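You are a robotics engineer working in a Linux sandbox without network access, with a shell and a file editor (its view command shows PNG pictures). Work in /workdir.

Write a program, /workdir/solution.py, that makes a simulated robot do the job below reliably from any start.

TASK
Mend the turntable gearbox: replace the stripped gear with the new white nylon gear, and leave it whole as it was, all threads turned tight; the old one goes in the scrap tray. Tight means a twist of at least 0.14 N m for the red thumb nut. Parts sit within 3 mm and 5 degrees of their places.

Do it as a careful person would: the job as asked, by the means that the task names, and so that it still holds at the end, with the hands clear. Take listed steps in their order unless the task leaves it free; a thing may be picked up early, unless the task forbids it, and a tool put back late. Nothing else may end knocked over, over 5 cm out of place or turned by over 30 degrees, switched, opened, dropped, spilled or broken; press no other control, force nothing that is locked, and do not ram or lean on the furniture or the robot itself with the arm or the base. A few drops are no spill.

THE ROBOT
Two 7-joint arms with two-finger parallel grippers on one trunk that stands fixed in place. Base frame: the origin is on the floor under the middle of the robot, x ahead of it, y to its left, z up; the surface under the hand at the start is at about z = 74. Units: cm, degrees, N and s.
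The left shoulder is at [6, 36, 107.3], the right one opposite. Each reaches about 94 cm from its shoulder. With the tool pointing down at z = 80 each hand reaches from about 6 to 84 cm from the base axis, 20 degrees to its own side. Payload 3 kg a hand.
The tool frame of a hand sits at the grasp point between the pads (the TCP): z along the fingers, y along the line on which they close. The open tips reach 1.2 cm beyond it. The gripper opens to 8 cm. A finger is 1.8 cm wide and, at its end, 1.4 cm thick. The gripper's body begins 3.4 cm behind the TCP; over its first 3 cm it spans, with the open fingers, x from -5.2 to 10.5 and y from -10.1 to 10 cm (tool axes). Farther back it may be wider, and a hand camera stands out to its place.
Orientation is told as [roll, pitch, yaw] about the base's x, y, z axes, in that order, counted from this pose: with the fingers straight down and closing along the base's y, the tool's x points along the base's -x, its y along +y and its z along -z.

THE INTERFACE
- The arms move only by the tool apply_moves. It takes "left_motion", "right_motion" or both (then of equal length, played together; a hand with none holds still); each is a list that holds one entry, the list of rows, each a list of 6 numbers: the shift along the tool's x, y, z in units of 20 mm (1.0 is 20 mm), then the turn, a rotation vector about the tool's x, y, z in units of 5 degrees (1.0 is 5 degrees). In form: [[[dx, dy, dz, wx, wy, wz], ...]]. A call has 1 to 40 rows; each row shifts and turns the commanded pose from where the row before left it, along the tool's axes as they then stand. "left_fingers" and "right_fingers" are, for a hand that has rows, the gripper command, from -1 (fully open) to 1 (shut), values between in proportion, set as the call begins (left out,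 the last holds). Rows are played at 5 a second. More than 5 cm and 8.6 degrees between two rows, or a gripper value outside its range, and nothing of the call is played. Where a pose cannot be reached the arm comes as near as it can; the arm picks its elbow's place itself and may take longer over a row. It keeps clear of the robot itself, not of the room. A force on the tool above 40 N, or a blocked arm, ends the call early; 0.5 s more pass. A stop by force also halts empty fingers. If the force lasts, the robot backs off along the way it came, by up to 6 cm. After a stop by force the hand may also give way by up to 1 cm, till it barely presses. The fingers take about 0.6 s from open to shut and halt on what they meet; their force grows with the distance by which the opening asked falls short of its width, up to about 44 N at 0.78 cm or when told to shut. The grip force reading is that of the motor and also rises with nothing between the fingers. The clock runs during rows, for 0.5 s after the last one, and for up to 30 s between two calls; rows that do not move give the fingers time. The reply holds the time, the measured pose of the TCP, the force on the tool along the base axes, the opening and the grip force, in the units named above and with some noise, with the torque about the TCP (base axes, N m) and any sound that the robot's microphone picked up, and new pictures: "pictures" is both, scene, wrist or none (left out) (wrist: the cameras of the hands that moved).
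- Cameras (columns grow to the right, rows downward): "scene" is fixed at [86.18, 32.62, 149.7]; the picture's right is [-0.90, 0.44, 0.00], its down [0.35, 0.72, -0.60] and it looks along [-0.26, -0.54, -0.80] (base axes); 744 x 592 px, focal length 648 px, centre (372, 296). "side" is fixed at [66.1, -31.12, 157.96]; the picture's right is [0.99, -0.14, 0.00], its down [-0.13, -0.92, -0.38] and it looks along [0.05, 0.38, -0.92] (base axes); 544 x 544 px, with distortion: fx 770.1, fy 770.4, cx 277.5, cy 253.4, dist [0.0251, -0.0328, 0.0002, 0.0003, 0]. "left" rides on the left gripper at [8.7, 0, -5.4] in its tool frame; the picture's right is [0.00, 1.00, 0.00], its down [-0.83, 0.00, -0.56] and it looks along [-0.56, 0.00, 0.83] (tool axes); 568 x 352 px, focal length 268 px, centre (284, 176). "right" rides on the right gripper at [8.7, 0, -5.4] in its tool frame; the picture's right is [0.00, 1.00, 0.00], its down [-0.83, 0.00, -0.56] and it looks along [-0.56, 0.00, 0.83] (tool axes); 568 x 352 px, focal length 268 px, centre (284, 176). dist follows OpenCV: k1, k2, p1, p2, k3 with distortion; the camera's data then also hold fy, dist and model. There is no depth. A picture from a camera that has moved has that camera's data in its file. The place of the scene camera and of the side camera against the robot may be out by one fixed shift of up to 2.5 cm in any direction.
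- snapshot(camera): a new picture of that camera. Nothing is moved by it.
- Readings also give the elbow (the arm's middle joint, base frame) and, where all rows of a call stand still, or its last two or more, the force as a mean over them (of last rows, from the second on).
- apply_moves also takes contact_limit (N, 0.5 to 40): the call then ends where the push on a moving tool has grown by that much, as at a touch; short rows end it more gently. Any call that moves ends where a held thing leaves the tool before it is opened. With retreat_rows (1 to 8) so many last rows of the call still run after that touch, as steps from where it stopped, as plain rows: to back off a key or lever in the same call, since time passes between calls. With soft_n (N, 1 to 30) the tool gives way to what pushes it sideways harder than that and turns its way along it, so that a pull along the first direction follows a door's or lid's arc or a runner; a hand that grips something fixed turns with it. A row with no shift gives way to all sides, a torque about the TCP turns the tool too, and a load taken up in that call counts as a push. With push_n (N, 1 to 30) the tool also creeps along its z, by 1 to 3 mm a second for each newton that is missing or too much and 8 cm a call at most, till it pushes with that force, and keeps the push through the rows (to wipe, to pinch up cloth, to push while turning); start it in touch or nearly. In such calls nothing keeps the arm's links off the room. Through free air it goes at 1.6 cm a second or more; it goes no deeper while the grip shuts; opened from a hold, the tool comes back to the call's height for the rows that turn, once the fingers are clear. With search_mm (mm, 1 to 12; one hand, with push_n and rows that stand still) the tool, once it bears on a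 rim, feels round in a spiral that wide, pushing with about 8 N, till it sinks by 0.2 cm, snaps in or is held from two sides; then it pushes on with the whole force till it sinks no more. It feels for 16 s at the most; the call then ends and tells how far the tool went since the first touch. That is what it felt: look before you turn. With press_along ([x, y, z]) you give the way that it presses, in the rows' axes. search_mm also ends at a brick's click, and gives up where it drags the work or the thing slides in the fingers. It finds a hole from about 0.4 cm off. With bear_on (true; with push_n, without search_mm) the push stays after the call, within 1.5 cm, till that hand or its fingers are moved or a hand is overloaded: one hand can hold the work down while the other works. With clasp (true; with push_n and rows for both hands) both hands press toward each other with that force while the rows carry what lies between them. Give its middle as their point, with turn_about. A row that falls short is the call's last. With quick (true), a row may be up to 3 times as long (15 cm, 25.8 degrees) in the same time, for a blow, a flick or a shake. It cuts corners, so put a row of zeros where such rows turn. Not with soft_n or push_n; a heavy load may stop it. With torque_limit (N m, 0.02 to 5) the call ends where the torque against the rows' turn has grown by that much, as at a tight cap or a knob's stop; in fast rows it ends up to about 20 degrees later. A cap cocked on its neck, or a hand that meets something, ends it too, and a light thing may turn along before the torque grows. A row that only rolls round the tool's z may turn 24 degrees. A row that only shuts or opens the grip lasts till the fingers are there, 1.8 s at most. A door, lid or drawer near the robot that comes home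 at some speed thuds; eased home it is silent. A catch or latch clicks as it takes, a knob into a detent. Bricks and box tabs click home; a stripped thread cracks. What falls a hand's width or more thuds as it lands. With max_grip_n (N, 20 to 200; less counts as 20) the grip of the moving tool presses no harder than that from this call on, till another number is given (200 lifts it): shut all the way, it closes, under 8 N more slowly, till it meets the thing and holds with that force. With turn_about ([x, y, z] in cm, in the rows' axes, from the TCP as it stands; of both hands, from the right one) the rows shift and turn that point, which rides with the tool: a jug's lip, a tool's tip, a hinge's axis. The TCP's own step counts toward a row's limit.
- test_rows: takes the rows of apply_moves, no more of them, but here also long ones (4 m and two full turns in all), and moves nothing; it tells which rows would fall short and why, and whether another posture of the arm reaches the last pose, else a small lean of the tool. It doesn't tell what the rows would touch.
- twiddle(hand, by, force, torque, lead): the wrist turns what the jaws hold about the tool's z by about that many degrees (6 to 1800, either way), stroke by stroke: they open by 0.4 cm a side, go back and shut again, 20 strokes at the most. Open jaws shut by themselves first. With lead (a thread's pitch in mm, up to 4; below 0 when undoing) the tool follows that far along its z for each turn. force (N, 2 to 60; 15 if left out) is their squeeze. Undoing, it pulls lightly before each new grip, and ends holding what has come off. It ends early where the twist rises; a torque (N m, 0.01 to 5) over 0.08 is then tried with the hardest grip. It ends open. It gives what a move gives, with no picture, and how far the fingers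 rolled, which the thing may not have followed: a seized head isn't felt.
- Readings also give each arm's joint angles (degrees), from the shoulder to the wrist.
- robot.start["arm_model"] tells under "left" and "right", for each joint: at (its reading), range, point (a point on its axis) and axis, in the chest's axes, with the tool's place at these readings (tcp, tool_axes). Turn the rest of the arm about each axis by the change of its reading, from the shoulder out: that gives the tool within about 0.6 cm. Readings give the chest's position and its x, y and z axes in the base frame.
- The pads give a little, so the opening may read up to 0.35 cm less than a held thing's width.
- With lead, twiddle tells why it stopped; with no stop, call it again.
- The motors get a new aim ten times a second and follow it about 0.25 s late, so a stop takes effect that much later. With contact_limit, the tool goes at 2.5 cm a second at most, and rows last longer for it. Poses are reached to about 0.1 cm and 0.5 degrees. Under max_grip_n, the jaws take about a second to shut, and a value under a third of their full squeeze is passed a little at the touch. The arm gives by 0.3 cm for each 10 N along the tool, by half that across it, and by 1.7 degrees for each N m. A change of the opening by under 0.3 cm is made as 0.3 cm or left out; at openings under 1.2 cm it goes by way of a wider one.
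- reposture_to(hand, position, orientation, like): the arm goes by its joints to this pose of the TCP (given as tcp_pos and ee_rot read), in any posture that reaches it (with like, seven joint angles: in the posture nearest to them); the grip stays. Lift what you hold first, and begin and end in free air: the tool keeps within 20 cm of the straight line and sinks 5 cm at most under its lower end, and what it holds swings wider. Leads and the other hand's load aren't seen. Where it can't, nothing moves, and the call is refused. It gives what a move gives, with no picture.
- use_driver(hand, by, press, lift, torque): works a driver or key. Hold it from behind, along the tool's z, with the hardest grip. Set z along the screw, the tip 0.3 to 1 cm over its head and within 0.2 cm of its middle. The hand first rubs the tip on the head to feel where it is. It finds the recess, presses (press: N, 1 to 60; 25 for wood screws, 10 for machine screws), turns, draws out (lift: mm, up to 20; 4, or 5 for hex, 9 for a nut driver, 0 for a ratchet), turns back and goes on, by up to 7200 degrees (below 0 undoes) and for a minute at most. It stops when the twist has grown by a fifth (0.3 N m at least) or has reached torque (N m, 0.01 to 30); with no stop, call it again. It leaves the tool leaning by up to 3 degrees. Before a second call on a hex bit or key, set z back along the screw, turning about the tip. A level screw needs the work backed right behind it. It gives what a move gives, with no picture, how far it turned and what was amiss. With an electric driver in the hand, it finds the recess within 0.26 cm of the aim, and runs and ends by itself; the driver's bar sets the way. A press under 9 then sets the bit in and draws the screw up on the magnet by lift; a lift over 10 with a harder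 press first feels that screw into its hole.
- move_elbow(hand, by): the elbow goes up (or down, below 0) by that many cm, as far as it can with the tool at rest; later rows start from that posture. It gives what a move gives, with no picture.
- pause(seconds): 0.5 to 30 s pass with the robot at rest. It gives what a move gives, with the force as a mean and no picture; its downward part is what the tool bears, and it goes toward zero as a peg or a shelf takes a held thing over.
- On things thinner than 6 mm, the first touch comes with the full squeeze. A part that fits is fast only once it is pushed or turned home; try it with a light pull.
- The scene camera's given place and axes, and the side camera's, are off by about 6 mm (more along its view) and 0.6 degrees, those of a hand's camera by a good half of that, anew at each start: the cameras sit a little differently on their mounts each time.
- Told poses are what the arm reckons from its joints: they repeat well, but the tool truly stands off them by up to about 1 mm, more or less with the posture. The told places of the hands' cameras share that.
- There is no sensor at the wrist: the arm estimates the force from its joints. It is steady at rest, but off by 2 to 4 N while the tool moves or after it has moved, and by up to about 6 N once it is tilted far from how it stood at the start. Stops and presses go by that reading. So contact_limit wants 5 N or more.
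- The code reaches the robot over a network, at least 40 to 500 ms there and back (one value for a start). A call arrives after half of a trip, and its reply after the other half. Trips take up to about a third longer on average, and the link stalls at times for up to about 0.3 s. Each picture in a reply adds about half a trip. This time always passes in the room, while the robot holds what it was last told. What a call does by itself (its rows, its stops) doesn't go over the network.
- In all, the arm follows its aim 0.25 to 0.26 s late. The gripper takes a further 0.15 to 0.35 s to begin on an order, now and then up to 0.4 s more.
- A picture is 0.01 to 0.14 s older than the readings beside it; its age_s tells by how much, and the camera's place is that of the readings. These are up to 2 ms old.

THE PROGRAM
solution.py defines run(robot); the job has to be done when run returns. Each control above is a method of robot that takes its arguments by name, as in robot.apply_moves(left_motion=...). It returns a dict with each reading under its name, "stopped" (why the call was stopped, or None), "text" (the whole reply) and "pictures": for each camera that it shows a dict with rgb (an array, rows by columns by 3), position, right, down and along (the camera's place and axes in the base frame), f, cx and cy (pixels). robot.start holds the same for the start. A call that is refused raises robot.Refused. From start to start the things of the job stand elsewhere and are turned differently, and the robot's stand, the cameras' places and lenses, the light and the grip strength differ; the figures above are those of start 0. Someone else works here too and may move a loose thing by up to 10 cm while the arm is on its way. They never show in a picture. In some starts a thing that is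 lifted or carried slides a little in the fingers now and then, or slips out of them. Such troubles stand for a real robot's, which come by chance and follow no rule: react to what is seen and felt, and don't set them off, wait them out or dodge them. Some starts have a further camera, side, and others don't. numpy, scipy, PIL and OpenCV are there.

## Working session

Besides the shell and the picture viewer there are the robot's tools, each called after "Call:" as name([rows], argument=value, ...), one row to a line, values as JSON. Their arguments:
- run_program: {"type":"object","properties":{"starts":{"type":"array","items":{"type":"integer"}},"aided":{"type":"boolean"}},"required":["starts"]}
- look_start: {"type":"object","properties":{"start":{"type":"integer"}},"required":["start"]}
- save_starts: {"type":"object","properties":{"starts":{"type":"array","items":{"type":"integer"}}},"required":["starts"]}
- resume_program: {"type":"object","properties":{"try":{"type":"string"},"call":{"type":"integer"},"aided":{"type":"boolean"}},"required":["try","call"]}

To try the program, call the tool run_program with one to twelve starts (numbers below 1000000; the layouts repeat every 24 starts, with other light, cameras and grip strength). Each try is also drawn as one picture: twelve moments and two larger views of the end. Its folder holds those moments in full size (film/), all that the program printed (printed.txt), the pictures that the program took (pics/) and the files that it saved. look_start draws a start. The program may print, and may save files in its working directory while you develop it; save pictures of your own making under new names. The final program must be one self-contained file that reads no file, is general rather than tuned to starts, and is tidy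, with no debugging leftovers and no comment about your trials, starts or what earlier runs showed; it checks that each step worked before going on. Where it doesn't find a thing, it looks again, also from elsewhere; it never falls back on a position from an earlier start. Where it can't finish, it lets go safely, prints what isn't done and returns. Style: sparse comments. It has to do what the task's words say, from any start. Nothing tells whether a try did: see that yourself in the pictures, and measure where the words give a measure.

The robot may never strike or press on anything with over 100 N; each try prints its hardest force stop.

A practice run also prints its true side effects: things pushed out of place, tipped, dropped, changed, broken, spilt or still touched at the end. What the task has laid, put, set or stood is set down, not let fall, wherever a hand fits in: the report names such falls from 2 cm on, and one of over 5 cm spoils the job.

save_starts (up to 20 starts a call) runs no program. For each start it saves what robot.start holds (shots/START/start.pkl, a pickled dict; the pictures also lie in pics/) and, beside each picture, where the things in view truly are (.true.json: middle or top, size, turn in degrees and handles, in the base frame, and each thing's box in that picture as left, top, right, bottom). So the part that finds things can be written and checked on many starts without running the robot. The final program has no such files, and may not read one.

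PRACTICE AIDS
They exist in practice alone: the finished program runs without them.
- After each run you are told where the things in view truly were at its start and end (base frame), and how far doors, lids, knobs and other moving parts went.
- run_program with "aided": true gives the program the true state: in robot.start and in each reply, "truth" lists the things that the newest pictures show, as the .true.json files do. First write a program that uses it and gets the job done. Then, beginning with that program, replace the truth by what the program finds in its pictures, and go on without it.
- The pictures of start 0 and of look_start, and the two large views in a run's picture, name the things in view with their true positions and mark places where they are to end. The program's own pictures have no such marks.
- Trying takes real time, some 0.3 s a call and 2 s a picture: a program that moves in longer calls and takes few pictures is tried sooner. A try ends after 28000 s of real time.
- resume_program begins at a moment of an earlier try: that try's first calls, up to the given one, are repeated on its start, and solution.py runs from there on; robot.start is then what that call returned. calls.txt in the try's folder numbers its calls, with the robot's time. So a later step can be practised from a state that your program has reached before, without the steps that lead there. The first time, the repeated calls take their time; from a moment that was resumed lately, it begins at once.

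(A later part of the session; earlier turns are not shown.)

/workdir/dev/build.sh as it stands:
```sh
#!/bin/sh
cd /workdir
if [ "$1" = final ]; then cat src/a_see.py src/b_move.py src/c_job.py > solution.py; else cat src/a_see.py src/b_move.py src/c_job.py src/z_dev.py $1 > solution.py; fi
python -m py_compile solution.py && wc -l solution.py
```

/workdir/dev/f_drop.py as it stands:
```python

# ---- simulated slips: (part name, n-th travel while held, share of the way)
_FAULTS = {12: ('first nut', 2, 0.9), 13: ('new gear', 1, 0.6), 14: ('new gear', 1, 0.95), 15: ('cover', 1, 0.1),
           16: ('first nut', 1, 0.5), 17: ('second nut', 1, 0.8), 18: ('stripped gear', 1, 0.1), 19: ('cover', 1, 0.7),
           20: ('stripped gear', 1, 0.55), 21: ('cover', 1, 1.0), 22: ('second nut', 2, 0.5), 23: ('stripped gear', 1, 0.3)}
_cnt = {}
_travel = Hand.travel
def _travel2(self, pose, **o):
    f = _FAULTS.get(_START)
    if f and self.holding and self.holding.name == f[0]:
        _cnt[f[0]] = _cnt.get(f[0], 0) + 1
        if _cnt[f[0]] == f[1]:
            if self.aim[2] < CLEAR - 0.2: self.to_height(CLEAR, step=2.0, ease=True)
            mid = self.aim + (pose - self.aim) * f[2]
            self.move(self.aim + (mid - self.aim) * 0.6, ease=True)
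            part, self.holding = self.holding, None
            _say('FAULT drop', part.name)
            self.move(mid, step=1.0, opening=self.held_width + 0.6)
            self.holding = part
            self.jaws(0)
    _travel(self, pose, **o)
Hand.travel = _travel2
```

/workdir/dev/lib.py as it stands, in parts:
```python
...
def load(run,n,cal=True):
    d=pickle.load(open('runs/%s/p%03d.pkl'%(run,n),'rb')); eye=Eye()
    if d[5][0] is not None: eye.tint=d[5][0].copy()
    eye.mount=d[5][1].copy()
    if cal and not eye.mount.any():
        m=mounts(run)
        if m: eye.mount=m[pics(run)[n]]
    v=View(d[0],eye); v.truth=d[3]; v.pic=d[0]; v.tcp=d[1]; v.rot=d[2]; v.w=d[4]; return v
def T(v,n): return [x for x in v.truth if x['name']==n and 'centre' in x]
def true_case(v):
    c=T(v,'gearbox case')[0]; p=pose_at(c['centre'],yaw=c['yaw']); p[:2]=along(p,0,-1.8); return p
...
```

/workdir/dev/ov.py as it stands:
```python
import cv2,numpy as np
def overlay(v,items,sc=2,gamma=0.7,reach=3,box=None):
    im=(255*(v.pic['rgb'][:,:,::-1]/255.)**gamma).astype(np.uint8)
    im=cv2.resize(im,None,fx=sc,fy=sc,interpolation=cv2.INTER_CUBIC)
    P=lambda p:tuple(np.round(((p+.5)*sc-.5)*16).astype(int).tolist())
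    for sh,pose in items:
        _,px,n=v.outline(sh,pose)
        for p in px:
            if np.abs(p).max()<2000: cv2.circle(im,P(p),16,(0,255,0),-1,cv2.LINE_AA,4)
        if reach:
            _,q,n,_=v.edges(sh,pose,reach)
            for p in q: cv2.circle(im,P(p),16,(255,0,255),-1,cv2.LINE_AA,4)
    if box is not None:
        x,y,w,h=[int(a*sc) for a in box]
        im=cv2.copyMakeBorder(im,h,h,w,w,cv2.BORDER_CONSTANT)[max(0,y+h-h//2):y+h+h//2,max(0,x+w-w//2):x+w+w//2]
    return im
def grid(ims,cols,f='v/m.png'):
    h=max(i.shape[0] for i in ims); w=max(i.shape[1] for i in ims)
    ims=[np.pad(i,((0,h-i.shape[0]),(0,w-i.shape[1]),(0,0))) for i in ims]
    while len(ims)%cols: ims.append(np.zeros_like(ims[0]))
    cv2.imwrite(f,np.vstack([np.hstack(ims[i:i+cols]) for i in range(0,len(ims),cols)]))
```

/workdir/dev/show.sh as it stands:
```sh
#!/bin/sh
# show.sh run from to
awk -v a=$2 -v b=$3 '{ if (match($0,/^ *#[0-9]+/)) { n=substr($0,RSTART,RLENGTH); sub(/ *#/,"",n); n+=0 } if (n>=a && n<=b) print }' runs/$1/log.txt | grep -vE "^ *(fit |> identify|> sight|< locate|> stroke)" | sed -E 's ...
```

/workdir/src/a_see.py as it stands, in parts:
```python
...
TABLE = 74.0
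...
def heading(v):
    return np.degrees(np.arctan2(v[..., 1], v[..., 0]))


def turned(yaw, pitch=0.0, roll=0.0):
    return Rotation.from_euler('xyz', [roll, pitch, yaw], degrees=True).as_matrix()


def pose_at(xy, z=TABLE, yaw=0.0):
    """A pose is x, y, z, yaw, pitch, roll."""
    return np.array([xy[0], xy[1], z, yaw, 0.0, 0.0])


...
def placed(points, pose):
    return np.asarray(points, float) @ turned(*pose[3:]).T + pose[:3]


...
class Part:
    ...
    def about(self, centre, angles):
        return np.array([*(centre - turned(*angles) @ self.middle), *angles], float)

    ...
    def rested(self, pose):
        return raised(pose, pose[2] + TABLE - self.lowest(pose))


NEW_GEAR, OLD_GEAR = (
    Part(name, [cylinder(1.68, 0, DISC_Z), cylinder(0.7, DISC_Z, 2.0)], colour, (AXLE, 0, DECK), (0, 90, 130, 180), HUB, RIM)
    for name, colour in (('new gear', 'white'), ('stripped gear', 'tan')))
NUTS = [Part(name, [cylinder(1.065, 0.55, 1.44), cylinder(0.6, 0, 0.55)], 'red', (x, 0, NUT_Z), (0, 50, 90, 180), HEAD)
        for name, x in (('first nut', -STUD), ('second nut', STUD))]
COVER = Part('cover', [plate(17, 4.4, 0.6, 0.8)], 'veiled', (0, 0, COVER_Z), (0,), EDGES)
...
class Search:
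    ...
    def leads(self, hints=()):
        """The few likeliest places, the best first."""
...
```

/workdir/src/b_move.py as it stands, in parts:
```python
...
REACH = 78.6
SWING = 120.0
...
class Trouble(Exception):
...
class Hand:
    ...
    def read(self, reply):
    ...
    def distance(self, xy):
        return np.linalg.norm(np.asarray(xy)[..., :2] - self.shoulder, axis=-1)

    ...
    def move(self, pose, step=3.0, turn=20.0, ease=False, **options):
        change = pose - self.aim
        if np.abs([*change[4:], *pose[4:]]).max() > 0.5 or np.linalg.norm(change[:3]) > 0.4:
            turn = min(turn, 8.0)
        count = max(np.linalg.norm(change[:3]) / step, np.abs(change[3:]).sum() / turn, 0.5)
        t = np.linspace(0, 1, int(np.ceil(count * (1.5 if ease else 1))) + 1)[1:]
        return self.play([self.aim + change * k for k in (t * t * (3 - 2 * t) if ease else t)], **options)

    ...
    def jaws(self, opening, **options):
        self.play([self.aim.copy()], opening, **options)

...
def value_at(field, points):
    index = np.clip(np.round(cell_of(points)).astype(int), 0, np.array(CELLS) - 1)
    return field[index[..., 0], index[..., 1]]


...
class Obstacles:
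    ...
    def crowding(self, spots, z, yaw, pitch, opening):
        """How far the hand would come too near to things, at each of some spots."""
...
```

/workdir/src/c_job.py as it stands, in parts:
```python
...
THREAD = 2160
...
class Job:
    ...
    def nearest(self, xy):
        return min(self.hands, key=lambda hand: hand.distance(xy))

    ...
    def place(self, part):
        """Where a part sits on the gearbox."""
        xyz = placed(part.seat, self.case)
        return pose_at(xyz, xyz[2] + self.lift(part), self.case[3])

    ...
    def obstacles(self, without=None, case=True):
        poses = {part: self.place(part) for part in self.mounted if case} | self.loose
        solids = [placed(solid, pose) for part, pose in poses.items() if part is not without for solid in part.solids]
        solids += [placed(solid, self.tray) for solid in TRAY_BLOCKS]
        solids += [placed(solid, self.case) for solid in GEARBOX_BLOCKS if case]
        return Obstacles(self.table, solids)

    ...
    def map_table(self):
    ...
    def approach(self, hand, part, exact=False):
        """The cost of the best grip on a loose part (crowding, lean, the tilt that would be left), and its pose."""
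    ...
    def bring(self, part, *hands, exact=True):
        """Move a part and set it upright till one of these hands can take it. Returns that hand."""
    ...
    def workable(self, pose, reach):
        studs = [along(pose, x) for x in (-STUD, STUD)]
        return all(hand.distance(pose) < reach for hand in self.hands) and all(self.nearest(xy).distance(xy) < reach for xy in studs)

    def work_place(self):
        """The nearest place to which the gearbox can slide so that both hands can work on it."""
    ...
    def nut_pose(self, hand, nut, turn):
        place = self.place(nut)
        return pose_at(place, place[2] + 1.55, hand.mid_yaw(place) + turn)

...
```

```bash
cd /workdir && cat > dev/t40.py <<'EOF'
exec(open('dev/lib.py').read())
import time
from multiprocessing import Pool
class R:
    Refused=RuntimeError
    def __init__(s): s.start=pickle.load(open('shots/0/start.pkl','rb'))
def fake(h):
    def travel(pose,**k): h.aim=np.array(pose,float); h.pose=h.aim.copy()
    h.travel=travel; h.lower=lambda *a: False; h.touch=lambda z,f=0: z+1.5; h.shift=lambda *a,**k: None
    def release(): h.holding=None
    h.release=release
def scene(run):
    job=Job(R()); [fake(h) for h in job.hands]
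    job.views=[load(run,n) for n in range(1,9)]
    job.case=true_case([v for v in job.views if T(v,'gearbox case')][0]); job.map_table()
    return job
REST={'gear':[(68,0),(100,90),(150,130),(181,180)],'nut':[(33,0),(68,50),(113,90),(181,180)],'cover':[(181,0)]}
def hold(job,hand,part,place,pose):
    grip=part.grip(place); hand.aim=pose.copy(); hand.pose=pose.copy(); hand.opening=grip.opening
    axes=turned(*pose[3:]); hand.holding,hand.axes=part,axes.T@turned(*place[3:])
    hand.offset=(placed([0,0,grip.height],place)-pose[:3])@axes*[1,0,1]-hand.axes[:,2]*grip.height
    job.loose.pop(part,None)
def trial(args):
    run,seed=args; rng=np.random.default_rng(seed)
    job=scene(run); log=[]
    if not job.workable(job.case,REACH): job.case=job.work_place()
    job.loose[NEW_GEAR]=pose_at(job.leads[NEW_GEAR][0])
    true={}
    sd=job.set_down
    def set_down(hand,spots,costs,floor=TABLE):
        part=hand.holding; sd(hand,spots,costs,floor)
        A=turned(*hand.aim[3:])@hand.axes; ax=A[:,2]; t=np.degrees(np.arccos(ax[2].clip(-1,1)))
        rest=next(r for lim,r in REST[part.name.split()[-1]] if t<lim)
        c=placed(hand.offset+hand.axes@part.middle,hand.aim)
        yaw=heading(A[:,0]) if part is COVER else heading(ax)+rng.normal()*12
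        true[part]=part.rested(part.about(c,(yaw,rest,0))); job.loose[part]=true[part]; log.append('%s%d>%d@%d,%d'%(hand.name[0],t,rest,*c[:2]))
    job.set_down=set_down
    job.find=lambda part: job.loose[part]
    def pick(hand,part,exact=False):
        cost,pose=job.approach(hand,part,exact)
        if pose is None: raise Trouble('reach')
        job.tried.append(pose.copy())
        cr=job.obstacles(part).crowding(pose[None],*pose[2:5],part.grip(job.loose[part]).opening)[0]
        log.append('[%d c%.1f]'%(pose[4],cr)); hold(job,hand,part,job.loose[part],pose)
    job.pick=pick
    for nut in NUTS:
        hand=job.nearest(job.place(nut)); job.undone[nut]=THREAD
        hold(job,hand,nut,job.place(nut),job.nut_pose(hand,nut,SWING)); job.mounted.remove(nut); job.bring(nut,hand)
    job.bring(NEW_GEAR,job.right); n0=len(log)
    part=[NEW_GEAR,NUTS[0],COVER][seed%3]; log.clear(); job.mounted.discard(part)
    job.loose.pop(part,None); ob=job.obstacles()
    for _ in range(1000):
        xy=job.case[:2]+rng.uniform(-18,18,2)
        p=part.rested(part.about(np.array([*xy,75]),(rng.uniform(0,360),rng.choice(part.tilts[1:] or (0,)),0)))
        if value_at(ob.room,placed(part.points,p)).min()>0.6 and value_at(job.table.inland,p)>2 and job.nearest(xy).distance(xy)<77: break
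    job.loose[part]=p; t0=time.time()
    try: job.bring(part,*(job.hands if part is COVER else [job.right if part is NEW_GEAR else job.nearest(job.place(part))])); ok='ok'
    except Trouble as t: ok='FAIL '+str(t)[-12:]
    return '%s %s t%d@%d,%d %s n0=%d %.0fs: %s'%(run[4:],part.name[-5:],p[4],p[0],p[1],ok,n0,time.time()-t0,' '.join(log))
if __name__=='__main__':
    runs=sys.argv[2:]
    with Pool(4) as P:
        for r in P.imap(trial,[(r,int(sys.argv[1])+3*i+k) for i,r in enumerate(runs) for k in range(3)]): print(r[:230],flush=True)
EOF
nproc; ls shots | head -3; OMP_NUM_THREADS=1 timeout 560 python dev/t40.py 0 035_start13 035_start15 035_start17 035_start19 035_start20 035_start22
```

```text
2
0
1
10
start13  gear t130@69,1 ok n0=4 5s: [20 c0.0] l108>130@59,-5 [28 c0.0] r78>90@59,-5 [40 c0.0] r25>0@60,-4
start13 t nut t50@63,-2 ok n0=4 2s: [16 c0.0] l21>0@66,-5
start13 cover t0@55,-7 ok n0=4 0s: 
start15  gear t130@55,9 ok n0=4 2s: [-24 c0.0] l65>0@57,17
start15 t nut t180@56,15 ok n0=4 3s: [-24 c0.0] l112>90@55,20 [-24 c0.0] r21>0@60,23
start15 cover t0@65,18 ok n0=4 1s: [8 c8.5] l7>0@59,-13
start17  gear t130@59,8 ok n0=4 2s: [-24 c0.0] l62>0@57,10
start17 t nut t180@59,-10 ok n0=4 5s: [-24 c0.0] r112>90@56,7 [12 c0.0] r57>50@55,13 [-8 c0.0] r0>0@63,11
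start17 cover t0@58,-14 ok n0=4 1s: [0 c0.0] r0>0@58,-17
start19  gear t90@58,-16 ok n0=4 2s: [40 c0.2] r29>0@58,-15
start19 t nut t90@57,-5 ok n0=4 3s: [20 c0.0] l71>90@59,7 [-24 c0.0] l21>0@61,7
start19 cover t0@57,2 ok n0=4 0s: 
start20  gear t130@72,6 ok n0=4 4s: [28 c0.0] l114>130@61,8 [8 c0.0] r94>90@68,-22 [-24 c0.0] r21>0@69,-22
start20 t nut t90@61,-21 ok n0=4 1s: [44 c0.0] r21>0@68,-23
start20 cover t0@60,9 ok n0=4 0s: 
start22  gear t180@55,-3 ok n0=4 4s: [-24 c0.0] l112>130@58,5 [-24 c0.0] l62>0@58,5
start22 t nut t180@81,-27 ok n0=4 2s: [40 c0.0] r116>180@61,2 [-24 c0.0] l112>90@60,2 [-24 c0.0] r21>0@63,2
start22 cover t0@57,-15 ok n0=4 1s: [-8 c0.9] r0>0@66,1
```

```bash
cd /workdir && python - <<'EOF'
s=open('dev/f_drop.py').read()
s=s.replace("            self.holding = part\n","            self.jaws(self.held_width + 0.9)\n            self.holding = part\n")
s=s.replace("_FAULTS = {","_FAULTS = {0: ('new gear', 1, 0.4), 1: ('new gear', 2, 0.5), 2: ('cover', 2, 0.6), 3: ('first nut', 2, 0.3), 4: ('second nut', 1, 0.2), 5: ('cover', 2, 0.95),\n 6: ('new gear', 1, 0.1), 7: ('stripped gear', 1, 0.8), 8: ('new gear', 1, 0.8), 9: ('second nut', 2, 1.0), 10: ('cover', 1, 0.4), 11: ('first nut', 1, 0.05),\n")
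open('dev/f_drop.py','w').write(s)
EOF
dev/build.sh dev/f_drop.py
```

```text
1564 solution.py
```

Call:
run_program(starts=[13,15,19,23,2,8], aided=true)

```text
start 13: the program ran to its end; ended at 1414 s after 687 calls; force stops 0; side effects: none; picture: runs/036_start13/film.png
truly, at the start (base frame, cm): gearbox case middle [67.0, 10.6, 77.4], turned 6.0 degrees; brass gear middle [64.2, 8.5, 78.4], turned 6.0 degrees; white nylon gear middle [79.1, 22.2, 75.0], turned -2.0 degrees; black gear middle [70.9, 9.2, 78.4], turned 6.0 degrees; gearbox cover middle [67.2, 8.8, 79.8], turned 6.0 degrees; red thumb nut middle [60.1, 8.1, 80.9], turned 6.0 degrees; red thumb nut middle [74.4, 9.5, 80.9], turned 6.0 degrees; stripped gear middle [67.5, 8.9, 78.4], turned 6.0 degrees; scrap tray top [77.8, -5.0, 74.4], turned 41.0 degrees; blue t-shirt middle [74.5, 38.4, 76.6], its own corners (two of the hem, then the upper outer ends) [[65.7, 43.1, 74.2], [77.3, 31.3, 74.2], [79.2, 33.5, 75.6], [72.3, 45.8, 74.1]], the middle of its top edge [85.2, 32.0, 74.8], 20% lying open; orange t-shirt middle [76.5, -26.5, 76.6], its own corners (two of the hem, then the upper outer ends) [[77.9, -16.6, 74.2], [70.8, -31.6, 74.2], [73.5, -32.6, 75.6], [82.7, -21.9, 74.1]], the middle of its top edge [74.1, -38.8, 74.8], 20% lying open; scrap tray middle [77.8, -5.0, 75.4], turned 41.0 degrees
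truly, at the end (base frame, cm): gearbox case middle [67.1, 10.7, 77.4], turned 5.0 degrees; brass gear middle [64.2, 8.6, 78.4], turned 5.0 degrees; white nylon gear middle [67.5, 8.9, 78.4], turned -14.0 degrees; black gear middle [70.9, 9.2, 78.4], turned 5.0 degrees; gearbox cover middle [67.2, 8.9, 79.8], turned 5.0 degrees; red thumb nut middle [60.1, 8.2, 80.9], turned 28.0 degrees; red thumb nut middle [74.4, 9.5, 80.9], turned -99.0 degrees; stripped gear middle [78.0, -4.9, 75.4], turned 0.0 degrees; scrap tray top [77.8, -5.0, 74.4], turned 41.0 degrees; blue t-shirt middle [74.5, 38.4, 76.6], its own corners (two of the hem, then the upper outer ends) [[65.7, 43.1, 74.2], [77.3, 31.3, 74.2], [79.2, 33.5, 75.6], [72.3, 45.8, 74.1]], the middle of its top edge [85.2, 32.0, 74.8], 20% lying open; orange t-shirt middle [76.5, -26.5, 76.6], its own corners (two of the hem, then the upper outer ends) [[77.9, -16.6, 74.2], [70.8, -31.6, 74.2], [73.5, -32.6, 75.6], [82.7, -21.9, 74.1]], the middle of its top edge [74.1, -38.8, 74.8], 20% lying open
T#267 set_down: the new gear slipped out of the left hand

start 15: the program ran to its end; ended at 1417 s after 725 calls; force stops 0; side effects: none; picture: runs/036_start15/film.png
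truly, at the start (base frame, cm): gearbox case middle [68.2, 3.3, 77.4], turned -8.0 degrees; brass gear middle [65.0, 2.0, 78.4], turned -8.0 degrees; white nylon gear middle [73.8, 17.3, 75.0], turned -25.0 degrees; black gear middle [71.6, 1.0, 78.4], turned -8.0 degrees; gearbox cover middle [68.0, 1.6, 79.8], turned -8.0 degrees; red thumb nut middle [60.8, 2.6, 80.9], turned -8.0 degrees; red thumb nut middle [75.1, 0.5, 80.9], turned -8.0 degrees; stripped gear middle [68.3, 1.5, 78.4], turned -8.0 degrees; scrap tray top [71.3, -13.5, 74.4], turned -92.0 degrees; blue t-shirt middle [74.5, 33.4, 76.6], its own corners (two of the hem, then the upper outer ends) [[65.7, 38.1, 74.2], [77.3, 26.3, 74.2], [79.2, 28.5, 75.6], [72.3, 40.8, 74.1]], the middle of its top edge [85.2, 27.0, 74.8], 20% lying open; scrap tray middle [71.3, -13.5, 75.4], turned -92.0 degrees; rack jaw middle [88.5, 12.5, 76.5], turned 165.0 degrees; orange t-shirt middle [76.5, -31.5, 76.6], its own corners (two of the hem, then the upper outer ends) [[77.9, -21.6, 74.2], [70.8, -36.6, 74.2], [73.5, -37.6, 75.6], [82.7, -26.9, 74.1]], the middle of its top edge [74.1, -43.8, 74.8], 20% lying open; folded teal t-shirt middle [73.4, 58.1, 77.1], turned -89.0 degrees; folded teal t-shirt middle [73.7, 57.3, 75.0], turned -91.0 degrees
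truly, at the end (base frame, cm): gearbox case middle [68.3, 3.3, 77.4], turned -9.0 degrees; brass gear middle [65.0, 2.0, 78.4], turned -9.0 degrees; white nylon gear middle [68.3, 1.5, 78.4], turned -99.0 degrees; black gear middle [71.6, 1.0, 78.4], turned -9.0 degrees; gearbox cover middle [67.9, 1.5, 79.8], turned -9.0 degrees; red thumb nut middle [60.9, 2.6, 80.9], turned 22.0 degrees; red thumb nut middle [75.1, 0.5, 80.9], turned -43.0 degrees; stripped gear middle [71.1, -13.4, 75.4], turned -30.0 degrees; scrap tray top [71.3, -13.5, 74.4], turned -92.0 degrees; blue t-shirt middle [74.5, 33.4, 76.6], its own corners (two of the hem, then the upper outer ends) [[65.7, 38.1, 74.2], [77.3, 26.3, 74.2], [79.2, 28.5, 75.6], [72.3, 40.8, 74.1]], the middle of its top edge [85.2, 27.0, 74.8], 20% lying open; orange t-shirt middle [76.5, -31.5, 76.6], its own corners (two of the hem, then the upper outer ends) [[77.9, -21.6, 74.2], [70.8, -36.6, 74.2], [73.5, -37.6, 75.6], [82.7, -26.9, 74.1]], the middle of its top edge [74.1, -43.8, 74.8], 20% lying open; folded teal t-shirt middle [73.4, 58.1, 77.1], turned -89.0 degrees; scrap tray middle [71.3, -13.5, 75.4], turned -92.0 degrees; folded teal t-shirt middle [73.7, 57.3, 75.0], turned -91.0 degrees
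T#295 take_cover_off: the cover slipped out of the left hand

start 19: the program ran to its end; ended at 1352 s after 699 calls; force stops 0; side effects: none; picture: runs/036_start19/film.png
truly, at the start (base frame, cm): gearbox case middle [69.9, -3.9, 77.4], turned 23.0 degrees; brass gear middle [67.8, -6.7, 78.4], turned 23.0 degrees; white nylon gear middle [72.6, 8.4, 75.0], turned -33.0 degrees; black gear middle [74.0, -4.1, 78.4], turned 23.0 degrees; gearbox cover middle [70.5, -5.6, 79.8], turned 23.0 degrees; red thumb nut middle [63.9, -8.3, 80.9], turned 23.0 degrees; red thumb nut middle [77.2, -2.8, 80.9], turned 23.0 degrees; stripped gear middle [70.8, -5.4, 78.4], turned 23.0 degrees; scrap tray top [68.3, -20.2, 74.4], turned -82.0 degrees; scrap tray middle [68.3, -20.2, 75.4], turned -82.0 degrees; orange t-shirt middle [76.5, -36.5, 76.6], its own corners (two of the hem, then the upper outer ends) [[77.9, -26.6, 74.2], [70.8, -41.6, 74.2], [73.5, -42.6, 75.6], [82.7, -31.9, 74.1]], the middle of its top edge [74.1, -48.8, 74.8], 20% lying open; blue t-shirt middle [74.5, 28.4, 76.6], its own corners (two of the hem, then the upper outer ends) [[65.7, 33.1, 74.2], [77.3, 21.3, 74.2], [79.2, 23.5, 75.6], [72.3, 35.8, 74.1]], the middle of its top edge [85.2, 22.0, 74.8], 20% lying open; rack jaw middle [88.5, 7.5, 76.5], turned 165.0 degrees
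truly, at the end (base frame, cm): gearbox case middle [69.8, -3.9, 77.4], turned 22.0 degrees; brass gear middle [67.8, -6.7, 78.4], turned 23.0 degrees; white nylon gear middle [70.8, -5.5, 78.4], turned -101.0 degrees; black gear middle [73.9, -4.2, 78.4], turned 23.0 degrees; gearbox cover middle [70.5, -5.6, 79.8], turned 22.0 degrees; red thumb nut middle [63.9, -8.3, 80.9], turned -121.0 degrees; red thumb nut middle [77.2, -2.8, 80.9], turned -52.0 degrees; stripped gear middle [68.2, -20.4, 75.4], turned -60.0 degrees; scrap tray top [68.3, -20.2, 74.4], turned -82.0 degrees; scrap tray middle [68.3, -20.2, 75.4], turned -82.0 degrees; blue t-shirt middle [74.5, 28.4, 76.6], its own corners (two of the hem, then the upper outer ends) [[65.7, 33.1, 74.2], [77.3, 21.3, 74.2], [79.2, 23.5, 75.6], [72.3, 35.8, 74.1]], the middle of its top edge [85.2, 22.0, 74.8], 20% lying open; orange t-shirt middle [76.5, -36.5, 76.6], its own corners (two of the hem, then the upper outer ends) [[77.9, -26.6, 74.2], [70.8, -41.6, 74.2], [73.5, -42.6, 75.6], [82.7, -31.9, 74.1]], the middle of its top edge [74.1, -48.8, 74.8], 20% lying open; folded teal t-shirt middle [73.4, 53.1, 77.1], turned -89.0 degrees; folded teal t-shirt middle [73.7, 52.3, 75.0], turned -91.0 degrees
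T#272 set_down: the new gear slipped out of the left hand

start 23: the program ran to its end; ended at 1252 s after 647 calls; force stops 0; side effects: none; picture: runs/036_start23/film.png
truly, at the start (base frame, cm): gearbox case middle [65.4, 5.2, 77.4], turned 10.0 degrees; brass gear middle [62.7, 2.9, 78.4], turned 10.0 degrees; white nylon gear middle [75.1, 23.8, 75.0], turned -16.0 degrees; black gear middle [69.3, 4.1, 78.4], turned 10.0 degrees; gearbox cover middle [65.7, 3.4, 79.8], turned 10.0 degrees; red thumb nut middle [58.6, 2.1, 80.9], turned 10.0 degrees; red thumb nut middle [72.8, 4.8, 80.9], turned 10.0 degrees; stripped gear middle [66.0, 3.5, 78.4], turned 10.0 degrees; scrap tray top [68.1, -12.4, 74.4], turned -89.0 degrees; blue t-shirt middle [74.5, 38.4, 76.6], its own corners (two of the hem, then the upper outer ends) [[65.7, 43.1, 74.2], [77.3, 31.3, 74.2], [79.2, 33.5, 75.6], [72.3, 45.8, 74.1]], the middle of its top edge [85.2, 32.0, 74.8], 20% lying open; scrap tray middle [68.1, -12.4, 75.4], turned -89.0 degrees; orange t-shirt middle [76.5, -26.5, 76.6], its own corners (two of the hem, then the upper outer ends) [[77.9, -16.6, 74.2], [70.8, -31.6, 74.2], [73.5, -32.6, 75.6], [82.7, -21.9, 74.1]], the middle of its top edge [74.1, -38.8, 74.8], 20% lying open; rack jaw middle [88.5, 17.5, 76.5], turned 165.0 degrees
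truly, at the end (base frame, cm): gearbox case middle [65.2, 5.2, 77.4], turned 10.0 degrees; brass gear middle [62.6, 2.9, 78.4], turned 10.0 degrees; white nylon gear middle [65.9, 3.5, 78.4], turned -49.0 degrees; black gear middle [69.2, 4.1, 78.4], turned 10.0 degrees; gearbox cover middle [65.5, 3.4, 79.8], turned 10.0 degrees; red thumb nut middle [58.5, 2.1, 80.9], turned -130.0 degrees; red thumb nut middle [72.6, 4.7, 80.9], turned -29.0 degrees; stripped gear middle [67.7, -12.2, 75.6], turned -100.0 degrees; scrap tray top [68.1, -12.4, 74.4], turned -89.0 degrees; blue t-shirt middle [74.5, 38.4, 76.6], its own corners (two of the hem, then the upper outer ends) [[65.7, 43.1, 74.2], [77.3, 31.3, 74.2], [79.2, 33.5, 75.6], [72.3, 45.8, 74.1]], the middle of its top edge [85.2, 32.0, 74.8], 20% lying open; orange t-shirt middle [76.5, -26.5, 76.6], its own corners (two of the hem, then the upper outer ends) [[77.9, -16.6, 74.2], [70.8, -31.6, 74.2], [73.5, -32.6, 75.6], [82.7, -21.9, 74.1]], the middle of its top edge [74.1, -38.8, 74.8], 20% lying open; scrap tray middle [68.1, -12.4, 75.4], turned -89.0 degrees; folded teal t-shirt middle [73.4, 63.1, 77.1], turned -89.0 degrees; folded teal t-shirt middle [73.7, 62.3, 75.0], turned -91.0 degrees
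T#318 set_down: the stripped gear slipped out of the right hand

start 2: the program ran to its end; ended at 1886 s after 727 calls; force stops 0; side effects: none; picture: runs/036_start2/film.png
truly, at the start (base frame, cm): gearbox case middle [66.8, -0.7, 77.4], turned -14.0 degrees; brass gear middle [63.4, -1.7, 78.4], turned -14.0 degrees; white nylon gear middle [75.5, 11.2, 75.0], turned 19.0 degrees; black gear middle [70.0, -3.3, 78.4], turned -14.0 degrees; gearbox cover middle [66.4, -2.5, 79.8], turned -14.0 degrees; red thumb nut middle [59.4, -0.8, 80.9], turned -14.0 degrees; red thumb nut middle [73.4, -4.1, 80.9], turned -14.0 degrees; stripped gear middle [66.7, -2.5, 78.4], turned -14.0 degrees; scrap tray top [70.7, -14.8, 74.4], turned 15.0 degrees; orange t-shirt middle [76.5, -36.5, 76.6], its own corners (two of the hem, then the upper outer ends) [[77.9, -26.6, 74.2], [70.8, -41.6, 74.2], [73.5, -42.6, 75.6], [82.7, -31.9, 74.1]], the middle of its top edge [74.1, -48.8, 74.8], 20% lying open; scrap tray middle [70.7, -14.8, 75.4], turned 15.0 degrees; blue t-shirt middle [74.5, 28.4, 76.6], its own corners (two of the hem, then the upper outer ends) [[65.7, 33.1, 74.2], [77.3, 21.3, 74.2], [79.2, 23.5, 75.6], [72.3, 35.8, 74.1]], the middle of its top edge [85.2, 22.0, 74.8], 20% lying open; rack jaw middle [88.5, 7.5, 76.5], turned 165.0 degrees
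truly, at the end (base frame, cm): gearbox case middle [66.8, -0.6, 77.4], turned -13.0 degrees; brass gear middle [63.5, -1.7, 78.4], turned -13.0 degrees; white nylon gear middle [66.7, -2.4, 78.4], turned -63.0 degrees; black gear middle [70.0, -3.2, 78.4], turned -14.0 degrees; gearbox cover middle [66.4, -2.4, 79.8], turned -14.0 degrees; red thumb nut middle [59.4, -0.7, 80.9], turned -21.0 degrees; red thumb nut middle [73.4, -4.1, 80.9], turned -60.0 degrees; stripped gear middle [70.8, -14.7, 75.4], turned -16.0 degrees; scrap tray top [70.7, -14.8, 74.4], turned 15.0 degrees; blue t-shirt middle [74.5, 28.4, 76.6], its own corners (two of the hem, then the upper outer ends) [[65.7, 33.1, 74.2], [77.3, 21.3, 74.2], [79.2, 23.5, 75.6], [72.3, 35.8, 74.1]], the middle of its top edge [85.2, 22.0, 74.8], 20% lying open; orange t-shirt middle [76.5, -36.5, 76.6], its own corners (two of the hem, then the upper outer ends) [[77.9, -26.6, 74.2], [70.8, -41.6, 74.2], [73.5, -42.6, 75.6], [82.7, -31.9, 74.1]], the middle of its top edge [74.1, -48.8, 74.8], 20% lying open; scrap tray middle [70.7, -14.8, 75.4], turned 15.0 degrees; folded teal t-shirt middle [73.4, 53.1, 77.1], turned -89.0 degrees; folded teal t-shirt middle [73.7, 52.3, 75.0], turned -91.0 degrees
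T#256 pick: the new gear has been moved
T#380 examine: the cover slipped out of the left hand
T#573 tighten: the right hand refused: row 1 steps farther than a row can; nothing mo

start 8: the program ran to its end; ended at 1550 s after 764 calls; force stops 0; side effects: none; picture: runs/036_start8/film.png
truly, at the start (base frame, cm): gearbox case middle [74.8, 2.1, 77.4], turned -8.0 degrees; brass gear middle [71.5, 0.7, 78.4], turned -8.0 degrees; white nylon gear middle [76.2, 16.4, 75.0], turned -16.0 degrees; black gear middle [78.2, -0.3, 78.4], turned -8.0 degrees; gearbox cover middle [74.5, 0.3, 79.8], turned -8.0 degrees; red thumb nut middle [67.4, 1.3, 80.9], turned -8.0 degrees; red thumb nut middle [81.6, -0.8, 80.9], turned -8.0 degrees; stripped gear middle [74.8, 0.2, 78.4], turned -8.0 degrees; scrap tray top [69.2, -14.0, 74.4], turned -122.0 degrees; scrap tray middle [69.2, -14.0, 75.4], turned -122.0 degrees; blue t-shirt middle [74.5, 33.4, 76.6], its own corners (two of the hem, then the upper outer ends) [[65.7, 38.1, 74.2], [77.3, 26.3, 74.2], [79.2, 28.5, 75.6], [72.3, 40.8, 74.1]], the middle of its top edge [85.2, 27.0, 74.8], 20% lying open; orange t-shirt middle [76.5, -31.5, 76.6], its own corners (two of the hem, then the upper outer ends) [[77.9, -21.6, 74.2], [70.8, -36.6, 74.2], [73.5, -37.6, 75.6], [82.7, -26.9, 74.1]], the middle of its top edge [74.1, -43.8, 74.8], 20% lying open
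truly, at the end (base frame, cm): gearbox case middle [74.8, 2.1, 77.4], turned -9.0 degrees; brass gear middle [71.5, 0.8, 78.4], turned -8.0 degrees; white nylon gear middle [74.8, 0.3, 78.4], turned -69.0 degrees; black gear middle [78.1, -0.2, 78.4], turned -9.0 degrees; gearbox cover middle [74.5, 0.4, 79.8], turned -9.0 degrees; red thumb nut middle [67.4, 1.4, 80.9], turned -158.0 degrees; red thumb nut middle [81.6, -0.7, 80.9], turned -151.0 degrees; stripped gear middle [69.3, -13.9, 75.4], turned -15.0 degrees; scrap tray top [69.2, -14.0, 74.4], turned -122.0 degrees; blue t-shirt middle [74.5, 33.4, 76.6], its own corners (two of the hem, then the upper outer ends) [[65.7, 38.1, 74.2], [77.3, 26.3, 74.2], [79.2, 28.5, 75.6], [72.3, 40.8, 74.1]], the middle of its top edge [85.2, 27.0, 74.8], 20% lying open; orange t-shirt middle [76.5, -31.5, 76.6], its own corners (two of the hem, then the upper outer ends) [[77.9, -21.6, 74.2], [70.8, -36.6, 74.2], [73.5, -37.6, 75.6], [82.7, -26.9, 74.1]], the middle of its top edge [74.1, -43.8, 74.8], 20% lying open; scrap tray middle [69.2, -14.0, 75.4], turned -122.0 degrees; folded teal t-shirt middle [73.4, 58.1, 77.1], turned -89.0 degrees; folded teal t-shirt middle [73.7, 57.3, 75.0], turned -91.0 degrees
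T#325 set_down: the new gear slipped out of the left hand
```

```bash
cd /workdir; dev/show.sh 036_start2 562 590 210; grep -n FAULT runs/036_start19/log.txt
```

```text
#562 1219 r [59.64, -0.77, 81.73] [-0.1, 0.1, -161.2] F 0.2 -1.8 -1.4 w 3.59 0.0 
#563 1222 r [59.64, -0.76, 81.75] [0.0, 0.1, -161.7] F 1.0 -0.6 -0.8 w 2.09 21.7 max_grip_n=25.00 fingers=1.00 
#564 1225 r [59.45, -0.71, 81.67] [0.2, 0.2, -42.2] F -2.4 -1.8 1.4 w 2.09 21.3 
#565 1226 r [59.58, -0.81, 81.64] [0.2, 0.2, -41.7] F 1.4 -1.8 -0.3 w 3.59 0.0 fingers=0.10 
#566 1228 r [59.64, -0.77, 81.84] [0.2, -0.1, 78.4] F 1.3 -0.9 -0.4 w 3.59 0.0 
#567 1230 r [59.53, -0.78, 81.83] [0.1, -0.1, 78.2] F 3.3 0.4 0.5 w 3.59 0.1 
#568 1232 r [59.54, -0.78, 81.8] [0.1, -0.1, 78.2] F 2.0 -1.0 -0.2 w 3.59 0.0 
#569 1260 r twiddle [59.52, -0.78, 81.79] [0.1, -0.2, 41.2] F 0.8 -0.3 -0.3 w 3.28 0.1 by=720.00 force=25.00 torque=0.20 lead=1.00 fingers rolled: 264.0 | strokes: 4 | stopped: the twist at the wrist rose to th
#570 1277 r twiddle [59.52, -0.78, 81.8] [0.1, -0.2, -28.0] F 2.7 -2.1 -0.8 w 3.28 0.0 by=720.00 force=25.00 torque=0.20 lead=1.00 fingers rolled: 63.0 | strokes: 3 | stopped: the twist at the wrist rose to the
#571 1302 r twiddle [59.47, -0.84, 81.8] [-0.2, 0.1, 85.1] F 1.5 -0.5 0.4 w 3.27 0.1 by=720.00 force=25.00 torque=0.20 lead=1.00 fingers rolled: 64.0 | strokes: 3 | stopped: the twist at the wrist rose to the t
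#572 1315 r twiddle [59.44, -0.82, 81.78] [0.0, -0.1, 62.7] F 0.0 -2.0 0.2 w 3.28 0.0 by=720.00 force=25.00 torque=0.20 lead=1.00 fingers rolled: 22.0 | strokes: 2 | stopped: the twist at the wrist rose to the 
#573 1317 r [59.44, -0.82, 81.78] [0.0, -0.1, 62.7] F 0.2 -1.8 -0.1 w 3.58 0.0 fingers=0.10 
TROUBLE tighten the right hand refused: row 1 steps farther than a row can; nothing moved
> back_off
#574 1319 r [59.44, -0.83, 85.52] [0.0, -0.1, 62.7] F 2.4 -1.0 1.4 w 3.58 0.1 
> put_nut_on first nut
> over_nut right first nut 120.00
> locate right
#575 1321 r [66.6, -2.38, 85.96] [0.1, -0.2, 77.4] F 0.7 -2.0 -0.7 w 3.58 0.2 
#577 PIC 95 right nut(59.5, -0.8, 80.9, -13.0, 0)
#578 1325 r [66.58, -2.34, 85.99] [0.0, -0.1, -12.6] F 0.0 -1.3 -1.1 w 3.58 0.1 
#580 PIC 96 right 
#581 1336 r [59.64, -0.71, 85.49] [0.1, 0.1, -161.5] F 1.4 -1.7 1.2 w 3.58 0.1 fingers=0.10 
#582 1339 r [59.61, -0.71, 81.93] [0.1, 0.1, -161.5] F 1.2 -1.3 1.5 w 3.58 0.0 contact_limit=10.00 
#583 1340 r [59.62, -0.72, 81.7] [0.1, 0.1, -161.5] F 0.7 -0.8 0.0 w 3.58 0.1 
> tighten right first nut
#584 1342 r [59.63, -0.76, 81.77] [-0.1, 0.0, 78.0] F 0.1 -1.3 -0.6 w 3.58 0.1 
#585 1344 r [59.58, -0.71, 81.81] [-0.1, 0.0, 78.7] F 0.1 -0.5 -1.2 w 3.58 0.0 
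#586 1345 r [59.56, -0.73, 81.72] [-0.1, 0.0, 78.7] F 1.0 -1.0 0.8 w 3.58 0.0 
#587 1347 r [59.65, -0.64, 81.79] [-0.1, 0.0, 78.2] F 0.7 -3.0 1.5 w 3.58 0.1 
#588 1348 r [59.57, -0.73, 81.76] [-0.1, 0.0, 78.2] F 0.6 -3.2 0.1 w 3.58 0.1 
#589 1362 r twiddle [59.53, -0.71, 81.75] [0.2, 0.1, 61.6] F 0.7 -1.9 0.5 w 3.28 0.1 by=720.00 force=25.00 torque=0.20 lead=1.00 fingers rolled: 1.0 | strokes: 2 | stopped: the twist at the wrist rose to the to
#590 1391 r twiddle [59.43, -0.79, 81.74] [0.3, 0.3, 60.9] F 0.7 -2.3 0.8 w 3.28 0.1 by=720.00 force=25.00 torque=0.20 lead=1.00 fingers rolled: 178.0 | strokes: 4 | stopped: the twist at the wrist rose to the 
402:  FAULT drop cover
```

```bash
cd /workdir && cat > solution.py <<'EOF'
def run(robot):
    out = []
    for name, k, unit in (('dx', 0, 0.5), ('dz', 2, 0.5), ('wx', 3, 0.2)):
        for v in (0.02, 0.04, 0.06, 0.1, 0.15, 0.25, 0.5, 1.0):
            row = [0, 0, 0, 0, 0, 4.0]; row[k] = v * unit
            try:
                robot.apply_moves(left_motion=[[row, [-x for x in row]]])
            except robot.Refused:
                out.append('%s %.2f' % (name, v)); break
    print('first refused:', out)
EOF
```

```text
(no output)
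```

Call:
run_program(starts=[0], aided=true)

```text
start 0: the program ran to its end; ended at 20 s after 20 calls; force stops 0; side effects: none; picture: runs/037_start0/film.png
truly, at the start (base frame, cm): gearbox case middle [79.3, -4.3, 77.4], turned 3.0 degrees; brass gear middle [76.4, -6.3, 78.4], turned 3.0 degrees; white nylon gear middle [76.8, 10.8, 75.0], turned -8.0 degrees; black gear middle [83.1, -5.9, 78.4], turned 3.0 degrees; gearbox cover middle [79.4, -6.1, 79.8], turned 3.0 degrees; red thumb nut middle [72.2, -6.5, 80.9], turned 3.0 degrees; red thumb nut middle [86.6, -5.8, 80.9], turned 3.0 degrees; stripped gear middle [79.7, -6.1, 78.4], turned 3.0 degrees; scrap tray top [79.2, -19.2, 74.4], turned -90.0 degrees; blue t-shirt middle [74.5, 28.4, 76.6], its own corners (two of the hem, then the upper outer ends) [[65.7, 33.1, 74.2], [77.3, 21.3, 74.2], [79.2, 23.5, 75.6], [72.3, 35.8, 74.1]], the middle of its top edge [85.2, 22.0, 74.8], 20% lying open; rack jaw middle [88.5, 7.5, 76.5], turned 165.0 degrees; orange t-shirt middle [76.5, -36.5, 76.6], its own corners (two of the hem, then the upper outer ends) [[77.9, -26.6, 74.2], [70.8, -41.6, 74.2], [73.5, -42.6, 75.6], [82.7, -31.9, 74.1]], the middle of its top edge [74.1, -48.8, 74.8], 20% lying open; scrap tray middle [79.2, -19.2, 75.4], turned -90.0 degrees
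truly, at the end (base frame, cm): gearbox case middle [79.3, -4.3, 77.4], turned 3.0 degrees; brass gear middle [76.4, -6.3, 78.4], turned 3.0 degrees; white nylon gear middle [76.8, 10.8, 75.0], turned -8.0 degrees; black gear middle [83.1, -5.9, 78.4], turned 3.0 degrees; gearbox cover middle [79.4, -6.1, 79.8], turned 3.0 degrees; red thumb nut middle [72.2, -6.5, 80.9], turned 3.0 degrees; red thumb nut middle [86.6, -5.8, 80.9], turned 3.0 degrees; stripped gear middle [79.7, -6.1, 78.4], turned 3.0 degrees; scrap tray top [79.2, -19.2, 74.4], turned -90.0 degrees; blue t-shirt middle [74.5, 28.4, 76.6], its own corners (two of the hem, then the upper outer ends) [[65.7, 33.1, 74.2], [77.3, 21.3, 74.2], [79.2, 23.5, 75.6], [72.3, 35.8, 74.1]], the middle of its top edge [85.2, 22.0, 74.8], 20% lying open; rack jaw middle [88.5, 7.5, 76.5], turned 165.0 degrees; orange t-shirt middle [76.5, -36.5, 76.6], its own corners (two of the hem, then the upper outer ends) [[77.9, -26.6, 74.2], [70.8, -41.6, 74.2], [73.5, -42.6, 75.6], [82.7, -31.9, 74.1]], the middle of its top edge [74.1, -48.8, 74.8], 20% lying open; scrap tray middle [79.2, -19.2, 75.4], turned -90.0 degrees
first refused: ['dx 0.25', 'dz 0.25']
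```

```bash
cd /workdir && python - <<'EOF'
def sub(path, old, new, n=1):
    s = open(path).read()
    assert s.count(old) == n, (path, old, s.count(old))
    open(path, 'w').write(s.replace(old, new))
sub('src/b_move.py', '''or np.linalg.norm(change[:3]) > 0.4:''', '''or np.linalg.norm(change[:3]) > 0.006 * abs(change[3]):''')
EOF
dev/build.sh
```

```text
1539 solution.py
```

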